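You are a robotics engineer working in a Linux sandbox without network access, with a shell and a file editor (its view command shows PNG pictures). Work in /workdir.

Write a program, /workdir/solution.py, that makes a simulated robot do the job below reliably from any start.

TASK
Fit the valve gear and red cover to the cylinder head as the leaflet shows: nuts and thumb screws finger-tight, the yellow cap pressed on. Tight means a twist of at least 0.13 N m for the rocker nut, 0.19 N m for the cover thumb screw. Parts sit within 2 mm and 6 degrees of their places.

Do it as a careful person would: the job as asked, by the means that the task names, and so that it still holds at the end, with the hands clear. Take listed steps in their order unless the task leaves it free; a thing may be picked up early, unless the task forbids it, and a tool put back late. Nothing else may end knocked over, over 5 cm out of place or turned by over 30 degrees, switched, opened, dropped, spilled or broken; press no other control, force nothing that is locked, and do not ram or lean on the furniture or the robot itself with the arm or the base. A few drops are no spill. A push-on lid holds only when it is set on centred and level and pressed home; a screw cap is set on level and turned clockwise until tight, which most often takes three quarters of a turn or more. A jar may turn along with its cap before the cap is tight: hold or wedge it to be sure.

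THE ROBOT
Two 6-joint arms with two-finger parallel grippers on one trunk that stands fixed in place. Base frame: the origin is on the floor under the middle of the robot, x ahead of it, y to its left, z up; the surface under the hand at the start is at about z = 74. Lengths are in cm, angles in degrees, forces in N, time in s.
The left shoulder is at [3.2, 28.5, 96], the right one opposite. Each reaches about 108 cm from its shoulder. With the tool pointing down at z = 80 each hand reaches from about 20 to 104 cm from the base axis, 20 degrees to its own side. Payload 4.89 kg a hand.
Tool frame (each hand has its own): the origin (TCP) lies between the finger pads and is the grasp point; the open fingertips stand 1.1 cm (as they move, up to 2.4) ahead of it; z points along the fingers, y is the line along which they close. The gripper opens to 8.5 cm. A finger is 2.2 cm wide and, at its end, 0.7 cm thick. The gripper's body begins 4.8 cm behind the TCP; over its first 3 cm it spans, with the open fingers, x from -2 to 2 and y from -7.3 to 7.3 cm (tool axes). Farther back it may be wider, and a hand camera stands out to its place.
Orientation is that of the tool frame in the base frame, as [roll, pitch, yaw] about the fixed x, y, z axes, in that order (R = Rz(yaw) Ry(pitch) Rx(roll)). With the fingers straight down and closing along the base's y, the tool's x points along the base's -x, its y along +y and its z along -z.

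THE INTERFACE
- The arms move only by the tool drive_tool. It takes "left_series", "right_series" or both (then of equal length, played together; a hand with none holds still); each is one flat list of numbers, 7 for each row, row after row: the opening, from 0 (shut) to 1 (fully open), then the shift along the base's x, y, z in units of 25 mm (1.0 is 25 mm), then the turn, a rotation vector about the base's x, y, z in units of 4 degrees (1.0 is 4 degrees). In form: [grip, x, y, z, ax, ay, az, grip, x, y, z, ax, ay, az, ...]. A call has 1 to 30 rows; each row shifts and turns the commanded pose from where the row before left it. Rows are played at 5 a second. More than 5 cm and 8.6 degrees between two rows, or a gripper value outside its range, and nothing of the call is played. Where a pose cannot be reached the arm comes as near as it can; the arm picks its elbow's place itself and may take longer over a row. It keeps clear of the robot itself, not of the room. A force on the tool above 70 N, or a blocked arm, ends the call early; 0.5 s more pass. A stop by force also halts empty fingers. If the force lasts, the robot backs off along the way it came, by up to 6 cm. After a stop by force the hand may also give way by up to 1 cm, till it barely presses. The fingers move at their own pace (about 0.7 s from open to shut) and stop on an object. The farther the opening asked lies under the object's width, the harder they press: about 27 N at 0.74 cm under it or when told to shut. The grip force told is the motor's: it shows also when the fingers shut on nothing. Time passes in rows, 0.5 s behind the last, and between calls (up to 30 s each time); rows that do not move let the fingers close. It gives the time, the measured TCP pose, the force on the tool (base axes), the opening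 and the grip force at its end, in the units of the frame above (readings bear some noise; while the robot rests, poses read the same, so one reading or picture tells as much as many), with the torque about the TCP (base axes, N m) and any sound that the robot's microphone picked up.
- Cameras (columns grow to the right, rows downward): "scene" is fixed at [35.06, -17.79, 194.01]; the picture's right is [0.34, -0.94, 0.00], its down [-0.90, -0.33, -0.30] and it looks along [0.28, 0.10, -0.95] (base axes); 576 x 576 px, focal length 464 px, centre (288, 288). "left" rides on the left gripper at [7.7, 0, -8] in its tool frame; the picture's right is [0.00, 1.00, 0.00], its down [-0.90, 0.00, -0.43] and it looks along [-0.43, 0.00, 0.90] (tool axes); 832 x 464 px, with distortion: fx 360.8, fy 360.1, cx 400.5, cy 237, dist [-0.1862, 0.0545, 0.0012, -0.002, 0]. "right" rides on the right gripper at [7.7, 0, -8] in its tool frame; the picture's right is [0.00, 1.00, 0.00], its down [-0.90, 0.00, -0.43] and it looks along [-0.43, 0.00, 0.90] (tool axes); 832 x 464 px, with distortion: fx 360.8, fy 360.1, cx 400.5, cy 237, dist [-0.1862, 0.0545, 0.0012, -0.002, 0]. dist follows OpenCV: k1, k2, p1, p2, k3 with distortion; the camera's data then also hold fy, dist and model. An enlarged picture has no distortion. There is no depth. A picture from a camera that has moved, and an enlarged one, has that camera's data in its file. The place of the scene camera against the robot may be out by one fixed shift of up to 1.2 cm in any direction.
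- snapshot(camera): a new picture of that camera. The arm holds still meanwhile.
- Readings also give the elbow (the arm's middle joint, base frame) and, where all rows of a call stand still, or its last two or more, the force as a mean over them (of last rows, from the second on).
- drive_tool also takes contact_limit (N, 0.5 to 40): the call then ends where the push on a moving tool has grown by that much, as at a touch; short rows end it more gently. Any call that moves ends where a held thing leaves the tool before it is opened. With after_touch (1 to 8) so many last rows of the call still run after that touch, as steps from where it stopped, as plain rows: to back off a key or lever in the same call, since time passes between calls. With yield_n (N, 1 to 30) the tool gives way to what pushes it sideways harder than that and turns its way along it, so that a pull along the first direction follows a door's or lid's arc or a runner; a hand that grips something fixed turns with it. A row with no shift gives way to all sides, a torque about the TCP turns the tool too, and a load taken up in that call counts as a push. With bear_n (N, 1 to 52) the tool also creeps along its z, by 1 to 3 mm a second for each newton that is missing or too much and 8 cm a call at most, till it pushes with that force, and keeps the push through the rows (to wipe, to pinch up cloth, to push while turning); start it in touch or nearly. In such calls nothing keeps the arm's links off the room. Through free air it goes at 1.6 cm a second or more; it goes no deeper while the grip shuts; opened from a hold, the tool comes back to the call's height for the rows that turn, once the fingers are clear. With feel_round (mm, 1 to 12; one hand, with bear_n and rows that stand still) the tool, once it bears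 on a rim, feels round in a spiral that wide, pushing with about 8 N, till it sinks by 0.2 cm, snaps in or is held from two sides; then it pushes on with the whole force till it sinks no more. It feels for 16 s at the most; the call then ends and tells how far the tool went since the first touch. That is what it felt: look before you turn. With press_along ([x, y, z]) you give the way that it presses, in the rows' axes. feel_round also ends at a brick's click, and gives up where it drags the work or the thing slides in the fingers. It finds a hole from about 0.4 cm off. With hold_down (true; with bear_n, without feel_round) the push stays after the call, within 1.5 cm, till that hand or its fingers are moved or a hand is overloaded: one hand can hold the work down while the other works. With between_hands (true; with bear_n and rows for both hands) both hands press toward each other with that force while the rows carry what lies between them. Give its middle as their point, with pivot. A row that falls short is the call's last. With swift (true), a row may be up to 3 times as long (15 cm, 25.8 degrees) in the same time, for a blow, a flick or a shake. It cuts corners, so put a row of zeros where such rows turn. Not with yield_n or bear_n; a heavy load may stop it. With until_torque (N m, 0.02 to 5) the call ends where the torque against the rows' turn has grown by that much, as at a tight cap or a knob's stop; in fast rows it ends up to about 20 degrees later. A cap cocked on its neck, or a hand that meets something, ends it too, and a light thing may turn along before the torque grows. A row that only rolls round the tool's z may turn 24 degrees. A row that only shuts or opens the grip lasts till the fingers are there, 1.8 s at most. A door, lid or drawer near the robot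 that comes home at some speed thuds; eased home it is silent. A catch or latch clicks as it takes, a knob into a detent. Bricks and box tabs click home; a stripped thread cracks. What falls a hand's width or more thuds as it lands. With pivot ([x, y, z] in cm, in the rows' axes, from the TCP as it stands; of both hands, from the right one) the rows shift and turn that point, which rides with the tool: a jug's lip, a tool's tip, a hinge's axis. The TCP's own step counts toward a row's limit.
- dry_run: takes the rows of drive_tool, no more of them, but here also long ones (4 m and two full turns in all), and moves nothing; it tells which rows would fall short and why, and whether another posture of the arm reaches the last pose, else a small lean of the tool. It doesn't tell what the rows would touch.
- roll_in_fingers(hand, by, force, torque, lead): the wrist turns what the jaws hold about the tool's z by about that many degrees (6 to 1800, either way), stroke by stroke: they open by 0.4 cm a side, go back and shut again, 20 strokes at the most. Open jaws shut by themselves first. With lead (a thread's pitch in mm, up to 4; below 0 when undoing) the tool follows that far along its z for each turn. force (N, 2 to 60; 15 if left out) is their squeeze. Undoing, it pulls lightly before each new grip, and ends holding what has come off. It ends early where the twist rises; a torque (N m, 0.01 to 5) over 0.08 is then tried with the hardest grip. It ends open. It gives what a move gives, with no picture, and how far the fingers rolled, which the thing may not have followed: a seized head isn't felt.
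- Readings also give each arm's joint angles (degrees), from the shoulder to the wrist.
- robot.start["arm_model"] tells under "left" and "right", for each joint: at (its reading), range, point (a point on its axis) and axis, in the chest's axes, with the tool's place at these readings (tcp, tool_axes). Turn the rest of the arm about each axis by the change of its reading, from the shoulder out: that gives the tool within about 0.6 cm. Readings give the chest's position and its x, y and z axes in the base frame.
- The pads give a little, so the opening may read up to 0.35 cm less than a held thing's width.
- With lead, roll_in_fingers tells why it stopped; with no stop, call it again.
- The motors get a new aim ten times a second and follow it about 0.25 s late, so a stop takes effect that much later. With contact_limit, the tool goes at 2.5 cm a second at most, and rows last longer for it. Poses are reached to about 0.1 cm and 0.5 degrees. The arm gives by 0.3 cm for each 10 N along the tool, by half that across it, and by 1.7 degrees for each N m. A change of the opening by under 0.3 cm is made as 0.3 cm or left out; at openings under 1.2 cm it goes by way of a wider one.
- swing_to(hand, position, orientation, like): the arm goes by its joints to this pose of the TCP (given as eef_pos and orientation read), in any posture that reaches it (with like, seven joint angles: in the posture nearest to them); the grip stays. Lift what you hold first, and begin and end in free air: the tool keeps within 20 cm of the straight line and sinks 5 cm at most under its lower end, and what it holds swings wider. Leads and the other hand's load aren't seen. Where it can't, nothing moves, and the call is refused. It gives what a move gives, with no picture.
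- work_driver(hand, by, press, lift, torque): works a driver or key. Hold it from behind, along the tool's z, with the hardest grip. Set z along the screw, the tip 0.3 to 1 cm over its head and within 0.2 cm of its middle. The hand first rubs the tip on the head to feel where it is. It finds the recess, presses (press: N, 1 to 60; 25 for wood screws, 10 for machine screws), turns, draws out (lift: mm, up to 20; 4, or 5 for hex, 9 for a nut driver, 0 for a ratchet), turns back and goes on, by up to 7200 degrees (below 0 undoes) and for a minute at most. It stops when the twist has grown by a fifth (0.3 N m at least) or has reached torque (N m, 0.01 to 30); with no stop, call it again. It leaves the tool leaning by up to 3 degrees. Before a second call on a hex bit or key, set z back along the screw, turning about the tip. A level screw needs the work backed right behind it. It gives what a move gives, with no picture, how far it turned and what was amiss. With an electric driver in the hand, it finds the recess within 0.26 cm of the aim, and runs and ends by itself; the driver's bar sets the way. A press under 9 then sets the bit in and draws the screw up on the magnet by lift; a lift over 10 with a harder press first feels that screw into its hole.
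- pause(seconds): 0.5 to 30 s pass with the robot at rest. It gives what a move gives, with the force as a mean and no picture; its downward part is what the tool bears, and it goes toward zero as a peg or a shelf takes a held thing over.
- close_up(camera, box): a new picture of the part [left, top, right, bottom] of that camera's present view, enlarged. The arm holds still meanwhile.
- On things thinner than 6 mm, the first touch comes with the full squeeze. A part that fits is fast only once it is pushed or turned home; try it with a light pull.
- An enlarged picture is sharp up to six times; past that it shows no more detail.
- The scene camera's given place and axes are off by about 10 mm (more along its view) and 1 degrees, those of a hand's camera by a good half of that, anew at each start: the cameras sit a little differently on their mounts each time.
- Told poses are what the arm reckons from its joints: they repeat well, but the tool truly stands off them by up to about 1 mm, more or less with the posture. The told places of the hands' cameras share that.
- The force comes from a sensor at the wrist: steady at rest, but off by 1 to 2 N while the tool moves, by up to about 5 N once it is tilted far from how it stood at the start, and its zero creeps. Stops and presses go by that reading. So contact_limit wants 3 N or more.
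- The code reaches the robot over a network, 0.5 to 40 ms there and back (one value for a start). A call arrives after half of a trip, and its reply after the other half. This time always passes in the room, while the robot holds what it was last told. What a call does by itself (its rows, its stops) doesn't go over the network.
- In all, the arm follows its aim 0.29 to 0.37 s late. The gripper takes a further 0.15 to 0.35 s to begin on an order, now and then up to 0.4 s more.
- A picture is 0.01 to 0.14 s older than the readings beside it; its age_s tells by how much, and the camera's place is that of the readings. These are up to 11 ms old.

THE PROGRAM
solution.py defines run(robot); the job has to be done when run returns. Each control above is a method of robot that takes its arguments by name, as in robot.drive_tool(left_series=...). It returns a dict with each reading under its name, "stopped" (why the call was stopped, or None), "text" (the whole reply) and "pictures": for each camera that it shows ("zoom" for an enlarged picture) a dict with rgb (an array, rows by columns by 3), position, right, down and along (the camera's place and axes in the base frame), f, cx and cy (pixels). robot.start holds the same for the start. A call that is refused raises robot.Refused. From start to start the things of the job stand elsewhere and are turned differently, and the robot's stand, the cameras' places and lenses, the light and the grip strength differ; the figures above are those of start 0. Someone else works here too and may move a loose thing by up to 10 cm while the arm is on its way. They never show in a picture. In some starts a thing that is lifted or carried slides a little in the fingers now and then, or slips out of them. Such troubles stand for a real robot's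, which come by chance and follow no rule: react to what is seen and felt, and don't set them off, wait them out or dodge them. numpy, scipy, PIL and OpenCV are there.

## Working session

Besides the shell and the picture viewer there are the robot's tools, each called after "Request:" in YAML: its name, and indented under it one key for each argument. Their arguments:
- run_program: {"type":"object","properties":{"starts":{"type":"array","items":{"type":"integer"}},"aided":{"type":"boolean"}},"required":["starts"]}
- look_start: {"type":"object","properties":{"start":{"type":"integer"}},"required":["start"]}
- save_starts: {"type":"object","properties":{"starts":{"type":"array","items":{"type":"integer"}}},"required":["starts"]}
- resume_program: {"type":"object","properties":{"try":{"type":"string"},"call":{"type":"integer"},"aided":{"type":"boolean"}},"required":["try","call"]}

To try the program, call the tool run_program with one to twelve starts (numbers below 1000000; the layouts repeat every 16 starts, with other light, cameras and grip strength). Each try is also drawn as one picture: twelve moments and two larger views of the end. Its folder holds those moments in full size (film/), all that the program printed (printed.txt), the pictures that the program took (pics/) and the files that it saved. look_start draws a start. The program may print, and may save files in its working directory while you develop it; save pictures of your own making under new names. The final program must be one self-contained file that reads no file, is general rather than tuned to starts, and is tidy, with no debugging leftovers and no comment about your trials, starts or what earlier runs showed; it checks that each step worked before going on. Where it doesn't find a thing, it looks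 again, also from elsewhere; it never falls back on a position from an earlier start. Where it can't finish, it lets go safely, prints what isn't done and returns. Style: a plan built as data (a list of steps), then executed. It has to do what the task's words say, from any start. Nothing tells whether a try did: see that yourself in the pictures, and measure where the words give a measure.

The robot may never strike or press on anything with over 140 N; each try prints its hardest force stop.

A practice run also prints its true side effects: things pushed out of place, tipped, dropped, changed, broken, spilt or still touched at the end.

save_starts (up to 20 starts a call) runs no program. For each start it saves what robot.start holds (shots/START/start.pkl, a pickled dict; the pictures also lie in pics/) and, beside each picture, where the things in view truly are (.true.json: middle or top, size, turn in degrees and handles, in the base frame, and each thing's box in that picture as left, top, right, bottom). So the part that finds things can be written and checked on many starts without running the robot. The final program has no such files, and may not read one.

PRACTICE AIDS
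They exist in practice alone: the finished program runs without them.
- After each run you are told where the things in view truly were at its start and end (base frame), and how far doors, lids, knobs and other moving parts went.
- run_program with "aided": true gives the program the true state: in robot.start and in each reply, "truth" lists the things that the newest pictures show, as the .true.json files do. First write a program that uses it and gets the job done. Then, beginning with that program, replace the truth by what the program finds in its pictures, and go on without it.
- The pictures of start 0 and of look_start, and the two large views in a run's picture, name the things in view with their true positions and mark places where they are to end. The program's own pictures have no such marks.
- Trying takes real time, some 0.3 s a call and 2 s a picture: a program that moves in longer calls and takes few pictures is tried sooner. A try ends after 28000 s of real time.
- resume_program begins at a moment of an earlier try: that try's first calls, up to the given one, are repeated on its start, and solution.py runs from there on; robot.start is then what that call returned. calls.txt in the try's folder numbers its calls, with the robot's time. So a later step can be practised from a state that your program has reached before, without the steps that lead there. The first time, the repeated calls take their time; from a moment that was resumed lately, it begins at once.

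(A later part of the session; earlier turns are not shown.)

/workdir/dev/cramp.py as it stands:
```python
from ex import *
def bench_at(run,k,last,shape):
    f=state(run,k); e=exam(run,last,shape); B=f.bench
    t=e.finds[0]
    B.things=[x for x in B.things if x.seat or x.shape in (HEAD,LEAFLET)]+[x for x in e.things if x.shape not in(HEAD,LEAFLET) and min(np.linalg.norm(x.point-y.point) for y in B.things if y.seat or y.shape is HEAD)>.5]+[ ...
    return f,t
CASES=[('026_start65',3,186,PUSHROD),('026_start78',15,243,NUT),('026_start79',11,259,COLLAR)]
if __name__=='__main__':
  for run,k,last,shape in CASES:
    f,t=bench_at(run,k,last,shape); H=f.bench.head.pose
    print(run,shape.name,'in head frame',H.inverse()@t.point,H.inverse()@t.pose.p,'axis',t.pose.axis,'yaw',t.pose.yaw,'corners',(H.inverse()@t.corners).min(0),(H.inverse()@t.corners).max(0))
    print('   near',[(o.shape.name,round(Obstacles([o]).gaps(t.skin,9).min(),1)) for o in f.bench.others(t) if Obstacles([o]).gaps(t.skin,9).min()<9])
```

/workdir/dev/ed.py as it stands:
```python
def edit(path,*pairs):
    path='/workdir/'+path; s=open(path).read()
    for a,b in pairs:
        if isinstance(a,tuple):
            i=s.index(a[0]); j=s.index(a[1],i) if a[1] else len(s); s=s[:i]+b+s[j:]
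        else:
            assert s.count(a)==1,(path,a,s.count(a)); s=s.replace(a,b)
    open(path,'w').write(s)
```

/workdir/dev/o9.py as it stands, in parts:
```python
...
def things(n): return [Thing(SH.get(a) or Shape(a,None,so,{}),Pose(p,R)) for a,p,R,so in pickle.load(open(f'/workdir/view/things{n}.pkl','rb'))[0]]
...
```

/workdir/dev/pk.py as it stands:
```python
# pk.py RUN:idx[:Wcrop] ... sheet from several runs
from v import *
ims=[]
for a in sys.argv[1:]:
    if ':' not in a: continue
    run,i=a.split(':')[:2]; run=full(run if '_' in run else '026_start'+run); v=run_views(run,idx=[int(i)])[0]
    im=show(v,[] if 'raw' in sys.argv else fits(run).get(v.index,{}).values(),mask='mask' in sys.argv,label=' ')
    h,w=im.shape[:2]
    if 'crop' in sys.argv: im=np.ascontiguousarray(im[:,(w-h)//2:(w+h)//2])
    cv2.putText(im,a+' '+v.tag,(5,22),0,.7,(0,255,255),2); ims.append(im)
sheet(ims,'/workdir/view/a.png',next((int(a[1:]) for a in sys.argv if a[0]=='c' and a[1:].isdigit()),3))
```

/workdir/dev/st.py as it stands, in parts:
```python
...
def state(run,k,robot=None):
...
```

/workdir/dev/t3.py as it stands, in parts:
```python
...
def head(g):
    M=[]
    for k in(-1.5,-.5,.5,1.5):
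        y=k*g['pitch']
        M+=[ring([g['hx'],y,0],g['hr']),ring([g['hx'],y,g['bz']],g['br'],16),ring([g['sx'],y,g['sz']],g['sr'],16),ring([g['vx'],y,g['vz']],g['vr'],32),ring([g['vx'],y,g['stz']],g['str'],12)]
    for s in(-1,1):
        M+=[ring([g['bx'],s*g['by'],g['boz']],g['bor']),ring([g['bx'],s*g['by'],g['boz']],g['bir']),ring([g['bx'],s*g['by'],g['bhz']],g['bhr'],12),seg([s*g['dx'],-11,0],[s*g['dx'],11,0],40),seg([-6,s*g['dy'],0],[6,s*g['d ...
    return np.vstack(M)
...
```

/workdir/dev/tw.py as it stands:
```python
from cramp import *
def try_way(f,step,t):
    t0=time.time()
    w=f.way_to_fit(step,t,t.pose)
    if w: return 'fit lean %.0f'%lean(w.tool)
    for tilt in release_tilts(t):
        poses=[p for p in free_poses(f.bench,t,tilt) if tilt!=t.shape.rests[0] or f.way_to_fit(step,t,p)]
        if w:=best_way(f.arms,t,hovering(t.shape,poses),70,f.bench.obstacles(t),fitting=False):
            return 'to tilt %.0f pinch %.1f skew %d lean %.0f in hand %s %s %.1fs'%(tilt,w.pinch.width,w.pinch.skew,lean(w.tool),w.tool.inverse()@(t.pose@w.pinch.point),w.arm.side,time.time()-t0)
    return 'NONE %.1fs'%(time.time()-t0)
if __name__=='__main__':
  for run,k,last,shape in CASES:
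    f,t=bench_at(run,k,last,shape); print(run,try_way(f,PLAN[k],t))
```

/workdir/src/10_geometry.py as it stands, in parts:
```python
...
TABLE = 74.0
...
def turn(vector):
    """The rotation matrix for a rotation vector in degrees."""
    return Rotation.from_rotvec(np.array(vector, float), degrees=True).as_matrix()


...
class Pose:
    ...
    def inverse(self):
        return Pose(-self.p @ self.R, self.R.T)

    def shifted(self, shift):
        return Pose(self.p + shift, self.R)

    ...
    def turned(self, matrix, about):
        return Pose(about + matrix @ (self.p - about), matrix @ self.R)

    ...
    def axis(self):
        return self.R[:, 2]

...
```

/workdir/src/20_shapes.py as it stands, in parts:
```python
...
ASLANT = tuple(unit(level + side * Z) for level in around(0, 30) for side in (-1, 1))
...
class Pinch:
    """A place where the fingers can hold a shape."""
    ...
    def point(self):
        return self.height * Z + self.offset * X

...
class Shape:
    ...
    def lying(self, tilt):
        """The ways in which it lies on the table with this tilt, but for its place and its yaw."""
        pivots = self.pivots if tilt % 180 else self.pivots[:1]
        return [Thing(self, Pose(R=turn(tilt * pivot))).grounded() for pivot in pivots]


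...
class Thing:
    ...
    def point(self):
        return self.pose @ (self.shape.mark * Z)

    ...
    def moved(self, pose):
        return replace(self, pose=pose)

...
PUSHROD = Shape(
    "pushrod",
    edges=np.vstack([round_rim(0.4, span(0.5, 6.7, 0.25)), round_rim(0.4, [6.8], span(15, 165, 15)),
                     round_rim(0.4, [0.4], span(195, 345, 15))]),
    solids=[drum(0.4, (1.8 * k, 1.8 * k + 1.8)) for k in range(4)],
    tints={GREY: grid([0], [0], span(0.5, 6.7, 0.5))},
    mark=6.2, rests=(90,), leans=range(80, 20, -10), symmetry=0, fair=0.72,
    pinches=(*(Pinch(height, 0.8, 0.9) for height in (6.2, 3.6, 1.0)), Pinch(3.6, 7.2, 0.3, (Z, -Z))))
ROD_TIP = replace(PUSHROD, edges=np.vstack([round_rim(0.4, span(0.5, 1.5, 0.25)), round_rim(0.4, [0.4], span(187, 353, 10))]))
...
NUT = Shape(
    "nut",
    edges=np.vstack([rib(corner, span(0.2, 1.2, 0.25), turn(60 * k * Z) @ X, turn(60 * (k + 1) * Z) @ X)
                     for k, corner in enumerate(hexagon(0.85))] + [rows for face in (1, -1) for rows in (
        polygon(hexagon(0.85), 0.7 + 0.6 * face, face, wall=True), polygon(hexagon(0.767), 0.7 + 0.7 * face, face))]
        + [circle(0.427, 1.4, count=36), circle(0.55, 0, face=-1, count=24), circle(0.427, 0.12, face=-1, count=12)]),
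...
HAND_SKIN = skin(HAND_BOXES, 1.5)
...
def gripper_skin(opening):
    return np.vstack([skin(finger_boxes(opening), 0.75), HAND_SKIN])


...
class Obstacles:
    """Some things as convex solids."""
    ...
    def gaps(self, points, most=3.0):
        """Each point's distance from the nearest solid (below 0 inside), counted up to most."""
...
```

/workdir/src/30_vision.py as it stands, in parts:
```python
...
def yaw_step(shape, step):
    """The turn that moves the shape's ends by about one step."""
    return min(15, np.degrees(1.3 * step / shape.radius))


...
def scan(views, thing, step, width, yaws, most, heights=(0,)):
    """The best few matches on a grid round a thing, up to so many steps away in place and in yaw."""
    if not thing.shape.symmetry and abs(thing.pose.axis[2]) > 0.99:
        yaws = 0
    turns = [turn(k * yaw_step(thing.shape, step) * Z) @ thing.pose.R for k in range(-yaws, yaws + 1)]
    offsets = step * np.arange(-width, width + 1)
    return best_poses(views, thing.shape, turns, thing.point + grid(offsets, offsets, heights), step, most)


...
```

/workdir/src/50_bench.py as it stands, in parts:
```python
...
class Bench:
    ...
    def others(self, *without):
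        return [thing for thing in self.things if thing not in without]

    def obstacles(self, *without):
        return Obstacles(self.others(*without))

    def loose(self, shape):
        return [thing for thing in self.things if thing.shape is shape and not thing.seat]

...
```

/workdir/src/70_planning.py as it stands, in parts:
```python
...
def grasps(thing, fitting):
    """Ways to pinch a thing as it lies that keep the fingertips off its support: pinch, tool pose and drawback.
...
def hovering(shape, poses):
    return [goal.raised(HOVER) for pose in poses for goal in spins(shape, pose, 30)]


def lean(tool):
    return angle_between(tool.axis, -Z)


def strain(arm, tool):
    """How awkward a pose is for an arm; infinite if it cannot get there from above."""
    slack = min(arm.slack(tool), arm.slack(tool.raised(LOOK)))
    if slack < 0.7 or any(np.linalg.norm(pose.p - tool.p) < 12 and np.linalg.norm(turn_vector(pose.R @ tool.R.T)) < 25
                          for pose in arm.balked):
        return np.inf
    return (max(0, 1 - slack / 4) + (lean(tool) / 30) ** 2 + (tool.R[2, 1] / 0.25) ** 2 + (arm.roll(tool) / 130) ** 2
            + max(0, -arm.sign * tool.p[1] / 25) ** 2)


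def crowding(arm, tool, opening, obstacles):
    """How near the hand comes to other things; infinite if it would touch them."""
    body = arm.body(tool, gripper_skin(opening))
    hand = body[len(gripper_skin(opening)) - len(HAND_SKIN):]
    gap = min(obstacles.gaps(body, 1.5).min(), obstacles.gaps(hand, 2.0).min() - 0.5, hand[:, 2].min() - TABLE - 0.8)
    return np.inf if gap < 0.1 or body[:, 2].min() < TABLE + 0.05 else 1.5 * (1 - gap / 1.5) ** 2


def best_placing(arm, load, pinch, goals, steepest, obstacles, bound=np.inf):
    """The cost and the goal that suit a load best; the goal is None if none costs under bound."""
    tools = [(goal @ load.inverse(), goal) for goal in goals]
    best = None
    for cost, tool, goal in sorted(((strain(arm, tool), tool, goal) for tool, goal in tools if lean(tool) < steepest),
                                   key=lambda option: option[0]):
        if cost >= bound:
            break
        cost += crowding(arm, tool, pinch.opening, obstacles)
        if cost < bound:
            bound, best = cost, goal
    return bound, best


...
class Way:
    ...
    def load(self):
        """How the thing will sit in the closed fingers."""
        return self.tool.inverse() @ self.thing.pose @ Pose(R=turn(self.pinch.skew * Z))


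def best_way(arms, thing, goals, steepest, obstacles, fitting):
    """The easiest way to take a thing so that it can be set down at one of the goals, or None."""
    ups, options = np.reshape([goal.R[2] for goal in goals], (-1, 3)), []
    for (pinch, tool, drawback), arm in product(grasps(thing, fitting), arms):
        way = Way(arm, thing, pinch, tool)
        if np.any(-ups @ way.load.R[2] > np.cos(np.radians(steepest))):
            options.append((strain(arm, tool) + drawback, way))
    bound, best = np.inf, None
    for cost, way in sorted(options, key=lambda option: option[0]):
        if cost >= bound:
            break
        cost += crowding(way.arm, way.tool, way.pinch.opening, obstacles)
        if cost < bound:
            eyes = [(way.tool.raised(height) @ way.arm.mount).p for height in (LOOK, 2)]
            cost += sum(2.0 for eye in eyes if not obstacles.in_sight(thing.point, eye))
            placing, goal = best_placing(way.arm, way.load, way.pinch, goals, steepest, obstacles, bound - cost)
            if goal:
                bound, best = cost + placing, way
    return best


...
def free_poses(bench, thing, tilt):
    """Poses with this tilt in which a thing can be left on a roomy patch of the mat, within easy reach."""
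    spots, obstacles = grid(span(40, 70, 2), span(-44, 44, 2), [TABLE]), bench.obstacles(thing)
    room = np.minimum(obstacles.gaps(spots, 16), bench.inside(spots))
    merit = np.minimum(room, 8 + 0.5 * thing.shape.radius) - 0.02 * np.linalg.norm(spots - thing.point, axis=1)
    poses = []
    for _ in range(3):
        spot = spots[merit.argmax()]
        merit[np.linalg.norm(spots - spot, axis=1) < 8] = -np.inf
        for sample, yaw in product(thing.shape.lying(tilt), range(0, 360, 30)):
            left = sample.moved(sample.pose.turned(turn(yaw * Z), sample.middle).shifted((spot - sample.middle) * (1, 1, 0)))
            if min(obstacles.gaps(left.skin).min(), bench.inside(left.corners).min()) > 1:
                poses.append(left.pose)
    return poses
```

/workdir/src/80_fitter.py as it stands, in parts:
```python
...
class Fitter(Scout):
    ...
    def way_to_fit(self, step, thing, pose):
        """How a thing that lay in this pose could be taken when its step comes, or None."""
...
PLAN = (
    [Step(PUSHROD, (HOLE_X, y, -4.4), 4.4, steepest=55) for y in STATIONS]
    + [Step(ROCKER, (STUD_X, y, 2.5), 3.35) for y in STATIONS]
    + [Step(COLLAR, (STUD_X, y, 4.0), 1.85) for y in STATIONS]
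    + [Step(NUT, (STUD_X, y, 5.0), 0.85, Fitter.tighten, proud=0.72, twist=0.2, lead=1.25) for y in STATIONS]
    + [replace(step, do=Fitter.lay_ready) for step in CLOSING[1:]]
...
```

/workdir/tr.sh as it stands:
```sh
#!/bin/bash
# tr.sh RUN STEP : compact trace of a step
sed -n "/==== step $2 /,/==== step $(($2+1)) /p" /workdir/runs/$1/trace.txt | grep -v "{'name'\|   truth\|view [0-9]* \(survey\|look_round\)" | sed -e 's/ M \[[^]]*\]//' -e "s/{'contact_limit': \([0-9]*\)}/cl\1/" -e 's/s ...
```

```bash
cd /workdir/dev; export OMP_NUM_THREADS=1 OPENBLAS_NUM_THREADS=1
python - <<'E'
from ed import edit
edit('src/30_vision.py',
("""    if not thing.shape.symmetry and abs(thing.pose.axis[2]) > 0.99:
        yaws = 0
    turns = [turn(k * yaw_step(thing.shape, step) * Z) @ thing.pose.R for k in range(-yaws, yaws + 1)]
""","""    angles, limit = yaw_step(thing.shape, step) * np.arange(-yaws, yaws + 1), 180 if thing.tilt % 172 > 8 else thing.shape.symmetry / 2
    turns = [turn(angle * Z) @ thing.pose.R for angle in angles if abs(angle) <= limit]
""".replace("angles, limit = yaw_step(thing.shape, step) * np.arange(-yaws, yaws + 1), 180 if thing.tilt % 172 > 8 else thing.shape.symmetry / 2",
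"limit = thing.shape.symmetry / 2 if abs(thing.pose.axis[2]) > 0.99 else 180\n    angles = yaw_step(thing.shape, step) * np.arange(-yaws, yaws + 1)")))
E
for n in 80 81 82 83 85 87 88 89; do echo "== $n"; cat ../runs/027_start$n/printed.txt | cut -c1-330; echo; done; ../tr.sh 027_start84 3 | head -60
```

```text
== 80
<v42 rocker [90. 30. 75.] t0 1.11> <v46 thumb screw [59.  5. 75.] t82 1.14> (survey c137 v46 lacks ) set-up failed: no way to tip
(survey c187 v62 lacks ) {take thumb screw tilt 82 pinch 0.6 lean 40 v62} set-up failed: the fingers did not close on the thumb screw
(survey c234 v77 lacks ) dropped pushrod [64. -9. 89.]
dropped collar [75.  2. 82.]
call 273
(survey c323 v99 lacks ) [0][1][2][3][4]

== 81
<v43 thumb screw [45. 19. 75.] t82 1.13> (survey c129 v43 lacks ) set-up failed: no way to tip
(survey c179 v59 lacks ) {take thumb screw tilt 82 pinch 0.6 lean 40 v59}   slide thumb screw 62 [-0.19 -0.    0.01] [0.1 1.3 0.1]
tipped thumb screw [46. 22. 75.] to 180
dropped pushrod [70. -6. 83.]
dropped rocker [54. -6. 83.]
call 235
<v85 rocker [49. -4. 75.] t90 0.57> <v85 pushrod [51. -5. 76.] t74 0.59> <v89 thumb screw [46. 22. 75.] t180 0.93> <v100 pushrod [57. -3. 81.] t82 0.56> 

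== 82
<v43 thumb screw [72. 21. 75.] t80 1.05> (survey c130 v43 lacks ) set-up failed: no way to tip
(survey c180 v59 lacks ) set-up failed: no way to tip
(survey c213 v71 lacks ) dropped pushrod [63.  8. 92.]
set-up failed: a nut lies a little elsewhere
(survey c289 v91 lacks ) call 289
<v107 thumb screw [72. 21. 75.] t82 1.03> (survey c334 v107 lacks ) [0]

== 83
<v44 thumb screw [37. 21. 75.] t94 1.11> (survey c133 v44 lacks ) set-up failed: no way to tip
<v64 rocker [40. 17. 75.] t0 0.93> <v64 thumb screw [37. 21. 75.] t95 0.98> (survey c194 v64 lacks ) {take thumb screw tilt 95 pinch 0.6 lean 48 v64}   slide thumb screw 67 [0.03 0.   0.01] [-0.1  2.6  5.2]
tipped thumb screw [50. 20. 75.] to 180
dropped pushrod [50. 13. 82.]
dropped rocker [49. -5. 84.]
call 248
<v90 rocker [43. -9. 75.] t30 0.92> 

== 85
<v44 thumb screw [ 67. -10.  75.] t82 1.22> (survey c135 v44 lacks ) set-up failed: no way to tip
<v64 thumb screw [ 67. -10.  75.] t82 1.24> (survey c197 v64 lacks ) set-up failed: no way to tip
(survey c231 v76 lacks ) dropped pushrod [58.  9. 81.]
dropped rocker [ 48. -14.  84.]
call 263

== 87
(survey c124 v40 lacks ) set-up failed: no way to tip
(survey c172 v56 lacks ) {take thumb screw tilt 82 pinch 0.6 lean 48 v56} tipped thumb screw [ 48. -34.  75.] to 180
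dropped pushrod [48.  3. 83.]
dropped rocker [79. 29. 79.]
call 223
<v82 thumb screw [73. -2. 75.] t82 1.14> <v86 thumb screw [ 48. -34.  75.] t180 0.85> (survey c278 v86 lacks ) [0][1][2][3][4]Trying again: the rocker slipped out of the right hand.

== 88
<v51 thumb screw [61. -2. 82.] t27 1.08> (survey c154 v51 lacks ) set-up failed: no way to tip
<v75 thumb screw [61. -2. 82.] t27 1.10> (survey c222 v75 lacks ) {take thumb screw tilt 82 pinch 0.6 lean 40 v75} set-up failed: the fingers touched something on their way to a thumb screw
<v93 thumb screw [61. -2. 82.] t27 1.07> (survey c279 v93 lacks ) dropped pushrod [69. 15. 79.]
dropped rocker [ 59. -12.  83.]
call 318

== 89
<v43 thumb screw [76.  1. 75.] t82 1.09> <v47 thumb screw [90. 34. 75.] t82 1.14> (survey c150 v47 lacks ) set-up failed: no way to tip
<v67 thumb screw [76.  1. 75.] t82 1.13> (survey c208 v67 lacks ) {take thumb screw tilt 82 pinch 0.6 lean 48 v67} tipped thumb screw [ 52. -34.  75.] to 180
dropped pushrod [ 70. -15.  81.]
dropped collar [59. 11. 83.]
call 264
<v93 thumb screw [ 52. -34.  75.] t180 0.82> (survey c310 v93 lacks ) [0]

==== step 3 pushrod call 494
495 l 1 [0. 0. 0.] -> [59.09,9.47,88.06] [180.0,-0.1,-179.7] F [-0.5,0.6,0.2] w 3.36 
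496 l 8 [-9.3 -3.4 0. ] -> [49.81,6.13,88.13] [180.0,-0.2,157.0] F [-0.3,0.2,0.5] w 3.36 
497 l 6 [ 0. -0.1 -3.5] cl10 -> [49.79,6.02,84.56] [-180.0,-0.2,157.1] F [-0.6,0.2,0.8] w 3.36 
 view 157 sight
 fit rocker [49.8 6.05 74. ] yaw 157.2 axis [0. 0. 1.] moved [-0.03 0.03 0. ] edges 0.78
499 l 13 [ 0. 0. -5.5] cl8 -> [49.79,5.97,79.06] [-180.0,-0.2,157.1] F [-0.1,0.4,0.7] w 3.36 
 view 158 sight
 fit rocker [49.79 6.05 74. ] yaw 157.1 axis [0. 0. 1.] moved [-0.01 0.01 0. ] edges 0.73
501 l 3 [0. 0.1 0. ] -> [49.75,6.06,79.06] [-180.0,-0.2,157.1] F [-0.4,0.5,0.3] w 3.36 
502 l 9 [ 0. 0. -2.5] cl5 -> [49.82,6.08,76.56] [-180.0,-0.2,157.1] F [-0.2,0.6,0.6] w 3.36 
503 l 1 [0. 0. 0.] -> [49.83,6.08,76.56] [-180.0,-0.2,157.1] F [-0.2,0.6,0.5] w 3.36 
 view 159 sight
 fit rocker [49.82 6.04 74. ] yaw 157.2 axis [0. 0. 1.] moved [-0.03 -0.02 0. ] edges 0.77
505 l 1 [0. 0. 0.] -> [49.83,6.08,76.57] [-180.0,-0.2,157.1] F [-0.3,0.8,1.0] w 2.41 
506 l 3 [0. 0. 4.] -> [49.83,6.07,80.54] [-180.0,-0.2,157.1] F [-0.2,0.4,-1.0] w 2.41 
507 l 4 [-3.3 -0.4 0. ] -> [46.52,5.68,80.52] [-179.9,-0.2,149.9] F [-0.2,0.4,-0.8] w 2.41 
508 l 4 [ 0. 0. -1.2] cl10 -> [46.49,5.72,79.35] [-179.9,-0.2,149.9] F [-0.5,0.5,0.0] w 2.41 
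 view 160 sight_load
 fit rocker [46.49 5.73 76.78] yaw 150.1 axis [0. 0. 1.] moved [ 0. 0.01 -0. ] edges 0.70
 load [-0.01 0.01 1.72] shift [0. 0.01 0. ] turn [ 0. 0. -0.2]
510 l 20 [ 0. 0. -4.] cl5 -> [46.49,5.71,76.54] [-179.9,-0.2,149.9] F [0.0,0.7,0.9] w 2.41 TOUCH17
511 l 1 [0. 0. 0.] -> [46.48,5.71,76.54] [-179.9,-0.2,149.9] F [-0.4,0.7,0.9] w 3.33 
512 l 6 [0. 0. 5.] -> [46.5,5.69,81.57] [-179.9,-0.2,149.9] F [-0.8,0.6,-0.1] w 3.33 
513 l 1 [0. 0. 0.] -> [46.5,5.69,81.56] [-179.9,-0.2,149.9] F [-0.7,0.7,-0.1] w 3.33 
514 l 3 [0. 0. 3.] -> [46.49,5.69,84.56] [-179.9,-0.2,149.9] F [-0.8,0.7,0.1] w 3.33 
515 l 3 [0. 0. 0.] -> [46.49,5.69,84.56] [-179.9,-0.2,149.9] F [-0.5,0.8,0.4] w 3.33 
 view 161 sight
 fit rocker [46.49 5.72 74. ] yaw 150.5 axis [-0. 0. 1.] moved [-0.01 -0. 0. ] edges 0.78
517 l 13 [ 0. 0. -5.5] cl8 -> [46.51,5.68,79.06] [179.6,0.0,150.4] F [-0.6,0.4,0.8] w 3.33 
 view 162 sight
 fit rocker [46.49 5.7 74. ] yaw 150.5 axis [-0. 0. 1.] moved [ 0. -0.01 0. ] edges 0.70
519 l 9 [ 0. 0. -2.5] cl5 -> [46.51,5.69,76.54] [179.6,0.0,150.4] F [-0.5,0.5,0.7] w 3.33 
520 l 1 [0. 0. 0.] -> [46.51,5.69,76.55] [179.6,0.0,150.4] F [-0.5,0.6,0.3] w 3.33 
 view 163 sight
 fit rocker [46.51 5.7 74. ] yaw 150.6 axis [-0. 0. 1.] moved [-0.04 -0. 0. ] edges 0.71
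522 l 1 [0. 0. 0.] -> [46.51,5.69,76.55] [179.6,0.0,150.4] F [-0.5,0.7,0.5] w 2.41 
523 l 3 [0. 0. 4.] -> [46.52,5.69,80.51] [179.6,0.0,150.4] F [-0.8,0.8,-0.6] w 2.41 
524 l 3 [0. 0. 0.] -> [46.52,5.69,80.5] [179.6,0.0,150.4] F [-0.7,0.8,-0.5] w 2.41 
525 l 4 [ 0. 0. -1.1] cl10 -> [46.53,5.7,79.4] [179.6,0.0,150.4] F [-0.5,0.5,0.1] w 2.41 
 view 164 sight_load
 fit rocker [46.54 5.73 76.85] yaw 150.5 axis [-0. -0.01 1. ] moved [0.01 0.01 0. ] edges 0.70
 load [0. 0.02 1.7 ] shift [-0. 0.02 -0. ] turn [ 0. 0. -0.1]
527 l 20 [ 0. 0. -4.] cl5 -> [46.52,5.71,76.52] [179.6,0.0,150.4] F [-0.1,0.3,0.7] w 2.41 TOUCH17
528 l 1 [0. 0. 0.] -> [46.52,5.72,76.52] [179.6,0.0,149.9] F [-0.5,0.6,0.5] w 3.33 
529 l 6 [0. 0. 5.] -> [46.49,5.71,81.51] [179.6,0.0,149.9] F [-0.4,0.6,0.1] w 3.33 
530 l 1 [0. 0. 0.] -> [46.5,5.71,81.51] [179.6,0.0,149.9] F [-0.3,0.7,0.2] w 3.33 
531 l 3 [0. 0. 3.1] -> [46.47,5.68,84.66] [179.6,0.0,149.9] F [-0.5,1.0,-0.3] w 3.33 
532 l 3 [ 0.1 0.1 -0.1] -> [46.63,5.77,84.52] [-179.9,-0.3,150.4] F [-0.3,0.3,-0.1] w 3.33 
 view 165 sight
 fit rocker [46.5 5.78 74. ] yaw 150.3 axis [-0. 0. 1.] moved [-0.03 -0.02 0. ] edges 0.80
534 l 13 [-0.1 0. -5.4] cl8 -> [46.51,5.76,79.15] [-179.9,-0.3,149.9] F [-0.4,0.6,0.5] w 3.33 
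 view 166 sight
 fit rocker [46.5 5.75 74. ] yaw 150.3 axis [-0. 0. 1.] moved [-0. -0.03 0. ] edges 0.72
536 l 9 [ 0. 0. -2.5] cl5 -> [46.48,5.77,76.62] [-179.9,-0.3,149.9] F [-0.3,0.6,0.6] w 3.33 
537 l 1 [0. 0. 0.] -> [46.49,5.77,76.63] [-179.9,-0.3,149.9] F [-0.4,0.7,0.7] w 3.33 
 view 167 sight
 fit rocker [46.5 5.76 74. ] yaw 150.4 axis [-0. 0. 1.] moved [-0. 0.01 0. ] edges 0.71
539 l 1 [0. 0. 0.] -> [46.48,5.77,76.63] [-179.9,-0.3,149.9] F [-0.8,0.4,0.6] w 2.41 
540 l 3 [0. 0. 4.] -> [46.51,5.77,80.62] [-179.9,-0.2,149.9] F [-0.7,0.6,-1.3] w 2.41 
```

```bash
cd /workdir/dev; export OMP_NUM_THREADS=1 OPENBLAS_NUM_THREADS=1
cat > q.py <<'E'
from tw import *
from collections import Counter
f=state('027_start84',4); B=f.bench; t=B.loose(PUSHROD)[0]; H=B.head.pose
print(H.inverse()@t.pose.p,H.inverse()@t.point,[(o.shape.name,round(Obstacles([o]).gaps(t.skin,9).min(),1)) for o in B.others(t) if Obstacles([o]).gaps(t.skin,9).min()<7])
print(try_way(f,PLAN[3],t))
O=B.obstacles(t); C=Counter()
for pinch,tool,d in grasps(t,False):
    for a in f.arms:
        s=strain(a,tool); c=crowding(a,tool,pinch.opening,O) if s<np.inf else np.nan
        C[pinch.height,pinch.width,a.side,s<np.inf,c<np.inf]+=1
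print(C)
P=free_poses(B,t,90); print(len(P),sum(bool(f.way_to_fit(PLAN[3],t,p)) for p in P))
f=state('027_start84',0); B=f.bench; t=min(B.loose(NUT),key=lambda t:t.point[0])
for a,b in ((0,90),(0,68),(90,0),(90,22),(180,90),(180,112)):
    s=NUT.lying(a)[0]; res=[]
    for yaw in (0,45,90,200):
        s2=s.moved(s.pose.turned(turn(yaw*Z),s.middle).shifted((t.middle-s.middle)*(1,1,0))); B.things.append(s2); keep=B.things; B.things=B.others(t)
        P=free_poses(B,s2,b); t0=time.time(); w=best_way(f.arms,s2,hovering(NUT,P),70,B.obstacles(s2),False); B.things=keep; keep.remove(s2)
        res.append('%s %.0fs'%(w and (w.pinch.width,round(lean(w.tool))),time.time()-t0))
    print(a,b,res,flush=True)
E
python q.py; python pk.py 027_start84:117 027_start84:118 027_start84:107 raw c3 >/dev/null; for n in 80 86 88; do grep -B22 "^ *stock" ../runs/027_start$n/trace.txt | head -0; done; grep -n "view\|fit thumb" ../runs/027_start86/trace.txt | sed -n '/view 55/,/view 59/p' | cut -c1-150
```

```text
[-10.11   6.09  -5.45] [-6.91  0.78 -5.45] [('cylinder head', np.float64(-0.5)), ('pushrod', np.float64(3.6)), ('pushrod', np.float64(3.5)), ('rocker', np.float64(5.9))]
NONE 3.4s
Counter({(6.2, 0.8, 'left', np.True_, False): 36, (6.2, 0.8, 'right', np.True_, False): 36, (3.6, 0.8, 'left', np.True_, False): 36, (3.6, 0.8, 'right', np.True_, False): 36, (1.0, 0.8, 'left', np.True_, False): 36, (1.0, 0.8, 'right', np.True_, False): 36, (3.6, 7.2, 'left', np.True_, False): 30, (3.6, 7.2, 'right', False, False): 16, (3.6, 7.2, 'right', np.True_, False): 14})
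36 22
0 90 ['None 41s', 'None 42s', 'None 42s', 'None 39s']
0 68 ['(1.9, 40) 56s', '(1.9, 40) 55s', '(1.9, 40) 57s', '(1.9, 40) 60s']
90 0 ['None 12s', 'None 14s', 'None 12s', 'None 12s']
90 22 ['(1.9, 40) 14s', '(1.9, 40) 9s', '(1.9, 40) 9s', '(1.9, 40) 8s']
Still running in the background as job /tmp/bash_jobs.1000/8b0c126608d4 (pid 11127).
```

```bash
cd /workdir/dev; kill -- -$(cat /tmp/bash_jobs.1000/8b0c126608d4/pid) 2>/dev/null; export OMP_NUM_THREADS=1 OPENBLAS_NUM_THREADS=1
python - <<'E'
from ed import edit
edit('src/70_planning.py',
(("def strain(arm, tool):","    slack = min("),'''def off_table(tool, opening):
    heights = gripper_skin(opening) @ tool.R[2] + tool.p[2] - TABLE
    return heights.min() > 0.05 and heights[-len(HAND_SKIN):].min() > 0.9


def strain(arm, tool):
    """How awkward a pose is for an arm; infinite if it cannot get there from above."""
'''),
(("    tools = [(goal @ load.inverse(), goal)","        if cost >= bound:"),'''    tools, best = [(goal @ load.inverse(), goal) for goal in goals if -goal.R[2] @ load.R[2] > np.cos(np.radians(steepest))], None
    options = [(strain(arm, tool), tool, goal) for tool, goal in tools if off_table(tool, pinch.opening)]
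    for cost, tool, goal in sorted(options, key=lambda option: option[0]):
'''),
("        if np.any(-ups @ way.load.R[2] > np.cos(np.radians(steepest))):","        if np.any(-ups @ way.load.R[2] > np.cos(np.radians(steepest))) and off_table(tool, pinch.opening):"),
("    merit = np.minimum(room, 8 + 0.5 * thing.shape.radius) - 0.02 * np.linalg.norm(spots - thing.point, axis=1)\n",
"    distance = np.linalg.norm(spots - thing.point, axis=1)\n    merit = np.minimum(room, 8 + 0.5 * thing.shape.radius) - 0.02 * distance - 3 * (distance < 10)\n"))
edit('src/20_shapes.py',
("Pinch(3.6, 7.2, 0.3, (Z, -Z))))","Pinch(3.6, 7.2, 0.3, (Z, -Z)),\n             *(Pinch(height, 0.8, 0.3, ASLANT, skew=60) for height in (6.2, 1.0))))"))
E
sed -n '/^def off_table/,/^class Way/p' ../src/70_planning.py
sed -i 's/for yaw in (0,45,90,200)/for yaw in (0,200)/' q.py; sed -i 's/^O=B.obstacles(t); C=Counter()/O=B.obstacles(t); C=Counter(); grasps0=grasps/; /^for pinch,tool,d in grasps/,/^print(C)/d' q.py; timeout 500 python q.py;  grep -n "view\|fit thumb" ../runs/027_start86/trace.txt | sed -n '/view 55/,/view 59/p' | cut -c1-150
```

```text
def off_table(tool, opening):
    heights = gripper_skin(opening) @ tool.R[2] + tool.p[2] - TABLE
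    return heights.min() > 0.05 and heights[-len(HAND_SKIN):].min() > 0.9


def strain(arm, tool):
    """How awkward a pose is for an arm; infinite if it cannot get there from above."""
    slack = min(arm.slack(tool), arm.slack(tool.raised(LOOK)))
    if slack < 0.7 or any(np.linalg.norm(pose.p - tool.p) < 12 and np.linalg.norm(turn_vector(pose.R @ tool.R.T)) < 25
                          for pose in arm.balked):
        return np.inf
    return (max(0, 1 - slack / 4) + (lean(tool) / 30) ** 2 + (tool.R[2, 1] / 0.25) ** 2 + (arm.roll(tool) / 130) ** 2
            + max(0, -arm.sign * tool.p[1] / 25) ** 2)


def crowding(arm, tool, opening, obstacles):
    """How near the hand comes to other things; infinite if it would touch them."""
    body = arm.body(tool, gripper_skin(opening))
    hand = body[len(gripper_skin(opening)) - len(HAND_SKIN):]
    gap = min(obstacles.gaps(body, 1.5).min(), obstacles.gaps(hand, 2.0).min() - 0.5, hand[:, 2].min() - TABLE - 0.8)
    return np.inf if gap < 0.1 or body[:, 2].min() < TABLE + 0.05 else 1.5 * (1 - gap / 1.5) ** 2


def best_placing(arm, load, pinch, goals, steepest, obstacles, bound=np.inf):
    """The cost and the goal that suit a load best; the goal is None if none costs under bound."""
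    tools, best = [(goal @ load.inverse(), goal) for goal in goals if -goal.R[2] @ load.R[2] > np.cos(np.radians(steepest))], None
    options = [(strain(arm, tool), tool, goal) for tool, goal in tools if off_table(tool, pinch.opening)]
    for cost, tool, goal in sorted(options, key=lambda option: option[0]):
        if cost >= bound:
            break
        cost += crowding(arm, tool, pinch.opening, obstacles)
        if cost < bound:
            bound, best = cost, goal
    return bound, best


@dataclass
class Way:
[-10.11   6.09  -5.45] [-6.91  0.78 -5.45] [('cylinder head', np.float64(-0.5)), ('pushrod', np.float64(3.6)), ('pushrod', np.float64(3.5)), ('rocker', np.float64(5.9))]
to tilt 90 pinch 0.8 skew 60 lean 0 in hand [0.   0.   2.13] left 4.4s
36 24
0 90 ['None 2s', 'None 2s']
0 68 ['(1.9, 40) 9s', '(1.9, 40) 8s']
90 0 ['None 0s', 'None 0s']
90 22 ['(1.9, 40) 2s', '(1.9, 40) 2s']
180 90 ['None 3s', 'None 3s']
180 112 ['(1.9, 40) 7s', '(1.9, 40) 7s']
250:  view 55 sight
251:    fit thumb screw [ 51.63 -14.72  74.25] yaw -83.1 axis [ 0.12 -0.98  0.14] moved [ 0.01 -0.03  0.  ] edges 0.57
253:  view 56 sight
254:    fit thumb screw [ 51.76 -14.75  74.25] yaw -83.7 axis [ 0.11 -0.98  0.14] moved [0.08 0.   0.  ] edges 0.56
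259:  view 57 sight
260:    fit thumb screw [ 51.78 -14.89  74.25] yaw -83.1 axis [ 0.12 -0.98  0.14] moved [ 0.05 -0.02  0.  ] edges 0.50
267:  view 58 survey
269:  view 59 survey
```

```bash
cd /workdir/dev; export OMP_NUM_THREADS=1 OPENBLAS_NUM_THREADS=1; sed -n '250,266p' ../runs/027_start86/trace.txt | cut -c1-190; grep -A14 "view 62 sight" ../runs/027_start80/trace.txt | cut -c1-190;  grep -A10 "view 75 sight" ../runs/027_start88/trace.txt | cut -c1-190; python pk.py 027_start86:56 027_start86:57 027_start80:63 027_start80:64 027_start88:75 027_start88:76 c3
```

```text
  view 55 sight
    fit thumb screw [ 51.63 -14.72  74.25] yaw -83.1 axis [ 0.12 -0.98  0.14] moved [ 0.01 -0.03  0.  ] edges 0.57
175 drive r 14 [ 0.   0.2 -5.6] {'contact_limit': 8} -> [51.78, -20.12, 79.46] [162.8, 30.8, 90.1] F [0.8, -1.4, 0.9] M [0.25, 0.12, 0.02] w 1.51  t 345.7
  view 56 sight
    fit thumb screw [ 51.76 -14.75  74.25] yaw -83.7 axis [ 0.11 -0.98  0.14] moved [0.08 0.   0.  ] edges 0.56
177 drive r 3 [ 0.1 -0.1  0.1]  -> [51.94, -20.24, 79.56] [162.8, 30.8, 89.6] F [0.1, -1.6, 0.7] M [0.24, 0.0, 0.06] w 1.51  t 347.2
178 drive r 3 [-0.1  0.   0. ]  -> [51.83, -20.2, 79.59] [162.8, 30.8, 89.6] F [0.3, -1.4, 0.6] M [0.22, 0.05, 0.05] w 1.51  t 348.4
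179 drive r 9 [ 0.   0.  -2.6] {'contact_limit': 5} -> [51.82, -20.19, 76.96] [162.8, 30.8, 89.6] F [0.3, -1.4, 1.7] M [0.27, 0.05, 0.08] w 1.51 stopped in row 9 (right hand): the force on t
180 drive r 1 [0. 0. 0.]  -> [51.82, -20.19, 76.96] [162.8, 30.8, 89.6] F [0.0, -1.2, 1.5] M [0.27, 0.02, 0.09] w 1.51  t 352.0
  view 57 sight
    fit thumb screw [ 51.78 -14.89  74.25] yaw -83.1 axis [ 0.12 -0.98  0.14] moved [ 0.05 -0.02  0.  ] edges 0.50
182 drive r 1 [0. 0. 0.]  -> [51.82, -20.19, 76.95] [162.8, 30.8, 89.6] F [0.6, -1.1, 1.4] M [0.25, 0.1, 0.03] w 1.47  t 353.5
183 drive r 1 [0. 0. 0.]  -> [51.87, -20.19, 77.04] [162.7, 30.8, 89.5] F [1.1, -1.0, 2.6] M [0.13, -0.01, 0.06] w 2.39  t 354.7
184 drive r 6 [0. 0. 6.]  -> [51.79, -20.19, 82.96] [162.8, 30.8, 89.6] F [-0.7, -1.4, 0.4] M [0.2, -0.07, 0.11] w 2.39  t 356.5
185 drive r 1 [0. 0. 0.]  -> [51.78, -20.2, 82.96] [162.3, 30.6, 89.3] F [-0.2, -0.8, 1.0] M [0.18, 0.0, 0.05] w 8.53  t 358.0
186 drive r 7 [ 0.  0. 21.]  -> [51.83, -20.22, 103.99] [162.3, 30.6, 89.3] F [0.7, -1.5, -0.2] M [0.15, 0.07, 0.02] w 8.53  t 360.0
187 drive r 18 [-2.   9.2 -0.1]  -> [49.85, -11.03, 103.8] [-180.0, -15.1, 179.7] F [-0.5, 0.1, 0.2] M [0.02, -0.06, 0.02] w 8.53  t 364.2
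  view 62 sight
    fit thumb screw [50.56  3.76 74.25] yaw 9.7 axis [0.98 0.17 0.14] moved [ 0.1  -0.02  0.  ] edges 0.55
192 drive r 14 [-0.2  0.1 -5.6] {'contact_limit': 8} -> [55.73, 4.69, 79.38] [179.7, 39.8, -170.3] F [0.8, -0.2, 1.1] M [0.0, 0.17, -0.01] w 1.47  t 449.3
  view 63 sight
    fit thumb screw [51.04  3.91 74.25] yaw 9.4 axis [0.98 0.16 0.14] moved [ 0.05 -0.01  0.  ] edges 0.51
194 drive r 3 [0.5 0.1 0. ]  -> [56.2, 4.76, 79.38] [179.7, 39.8, -170.8] F [0.6, -0.4, 1.4] M [0.01, 0.18, -0.01] w 1.47  t 450.8
195 drive r 9 [ 0.   0.  -2.5] {'contact_limit': 5} -> [56.19, 4.75, 76.84] [179.7, 39.8, -170.8] F [0.6, -0.4, 1.6] M [0.02, 0.19, 0.0] w 1.51  t 453.3
196 drive r 1 [0. 0. 0.]  -> [56.19, 4.75, 76.84] [179.7, 39.8, -170.8] F [0.6, -0.3, 1.1] M [0.01, 0.17, -0.01] w 1.51  t 454.2
  view 64 sight
    fit thumb screw [50.94  3.83 74.25] yaw 10.2 axis [0.97 0.18 0.14] moved [-0.02 -0.06  0.  ] edges 0.38
198 drive r 1 [0. 0. 0.]  -> [56.19, 4.78, 76.93] [179.7, 39.9, -170.8] F [1.0, -0.3, 3.5] M [0.06, 0.12, 0.01] w 1.36  t 455.7
199 drive r 1 [0. 0. 0.]  -> [56.19, 4.72, 76.86] [179.7, 39.9, -170.8] F [0.9, -0.3, 1.4] M [0.03, 0.22, -0.01] w 2.25  t 457.0
200 drive r 6 [0. 0. 6.]  -> [56.21, 4.7, 82.83] [179.7, 39.9, -170.8] F [0.9, -0.3, 0.8] M [0.02, 0.15, -0.01] w 2.25  t 458.9
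201 drive r 1 [0. 0. 0.]  -> [56.21, 4.7, 82.83] [179.7, 39.9, -170.8] F [0.9, -0.5, 0.8] M [0.04, 0.16, -0.01] w 8.48  t 461.0
202 drive r 7 [ 0.  0. 21.]  -> [56.18, 4.69, 103.83] [179.6, 39.9, -170.8] F [1.0, -0.4, 0.8] M [0.03, 0.16, 0.0] w 8.48  t 463.1
  view 75 sight
    fit thumb screw [49.81 40.9  74.25] yaw -39.8 axis [ 0.76 -0.63  0.14] moved [0.05 0.05 0.  ] edges 0.59
231 drive l 13 [-0.3  0.2 -5.4] {'contact_limit': 8} -> [53.83, 37.59, 79.4] [-179.9, 39.8, 140.3] F [-0.9, -0.1, -2.3] M [-0.11, -0.3, 0.1] w 1.52  t 584.3
  view 76 sight
    fit thumb screw [50.2  40.55 74.25] yaw -40.2 axis [ 0.76 -0.64  0.14] moved [0.08 0.05 0.  ] edges 0.48
233 drive l 3 [ 0.4 -0.4  0. ]  -> [54.15, 37.2, 79.39] [-179.9, 39.8, 139.8] F [-1.3, 0.3, -2.7] M [-0.21, -0.36, 0.1] w 1.52  t 585.9
234 drive l 9 [ 0.   0.  -2.5] {'contact_limit': 5} -> [54.14, 37.21, 77.61] [-179.8, 39.8, 139.8] F [-1.0, 0.6, -2.3] M [-0.23, -0.3, 0.08] w 1.52 stopped in row 9 (left hand): the force on
235 drive l 6 [0. 0. 6.]  -> [54.15, 37.2, 83.66] [-179.9, 39.8, 139.8] F [-1.2, 0.2, -3.0] M [-0.21, -0.37, 0.07] w 1.52  t 590.0
236 drive l 1 [0. 0. 0.]  -> [54.16, 37.21, 83.66] [-179.9, 39.8, 139.8] F [-1.1, 0.4, -3.2] M [-0.24, -0.38, 0.05] w 8.53  t 592.0
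237 drive l 7 [ 0.   0.  20.1]  -> [54.14, 37.18, 103.76] [-179.9, 39.8, 139.8] F [-0.8, 0.6, -2.7] M [-0.21, -0.29, 0.05] w 8.53  t 594.1
238 drive l 20 [ -3.9 -24.9   0. ]  -> [50.2, 12.37, 103.75] [179.8, -14.7, -179.9] F [0.4, -0.2, -1.5] M [0.04, 0.11, 0.0] w 8.53  t 598.8
```

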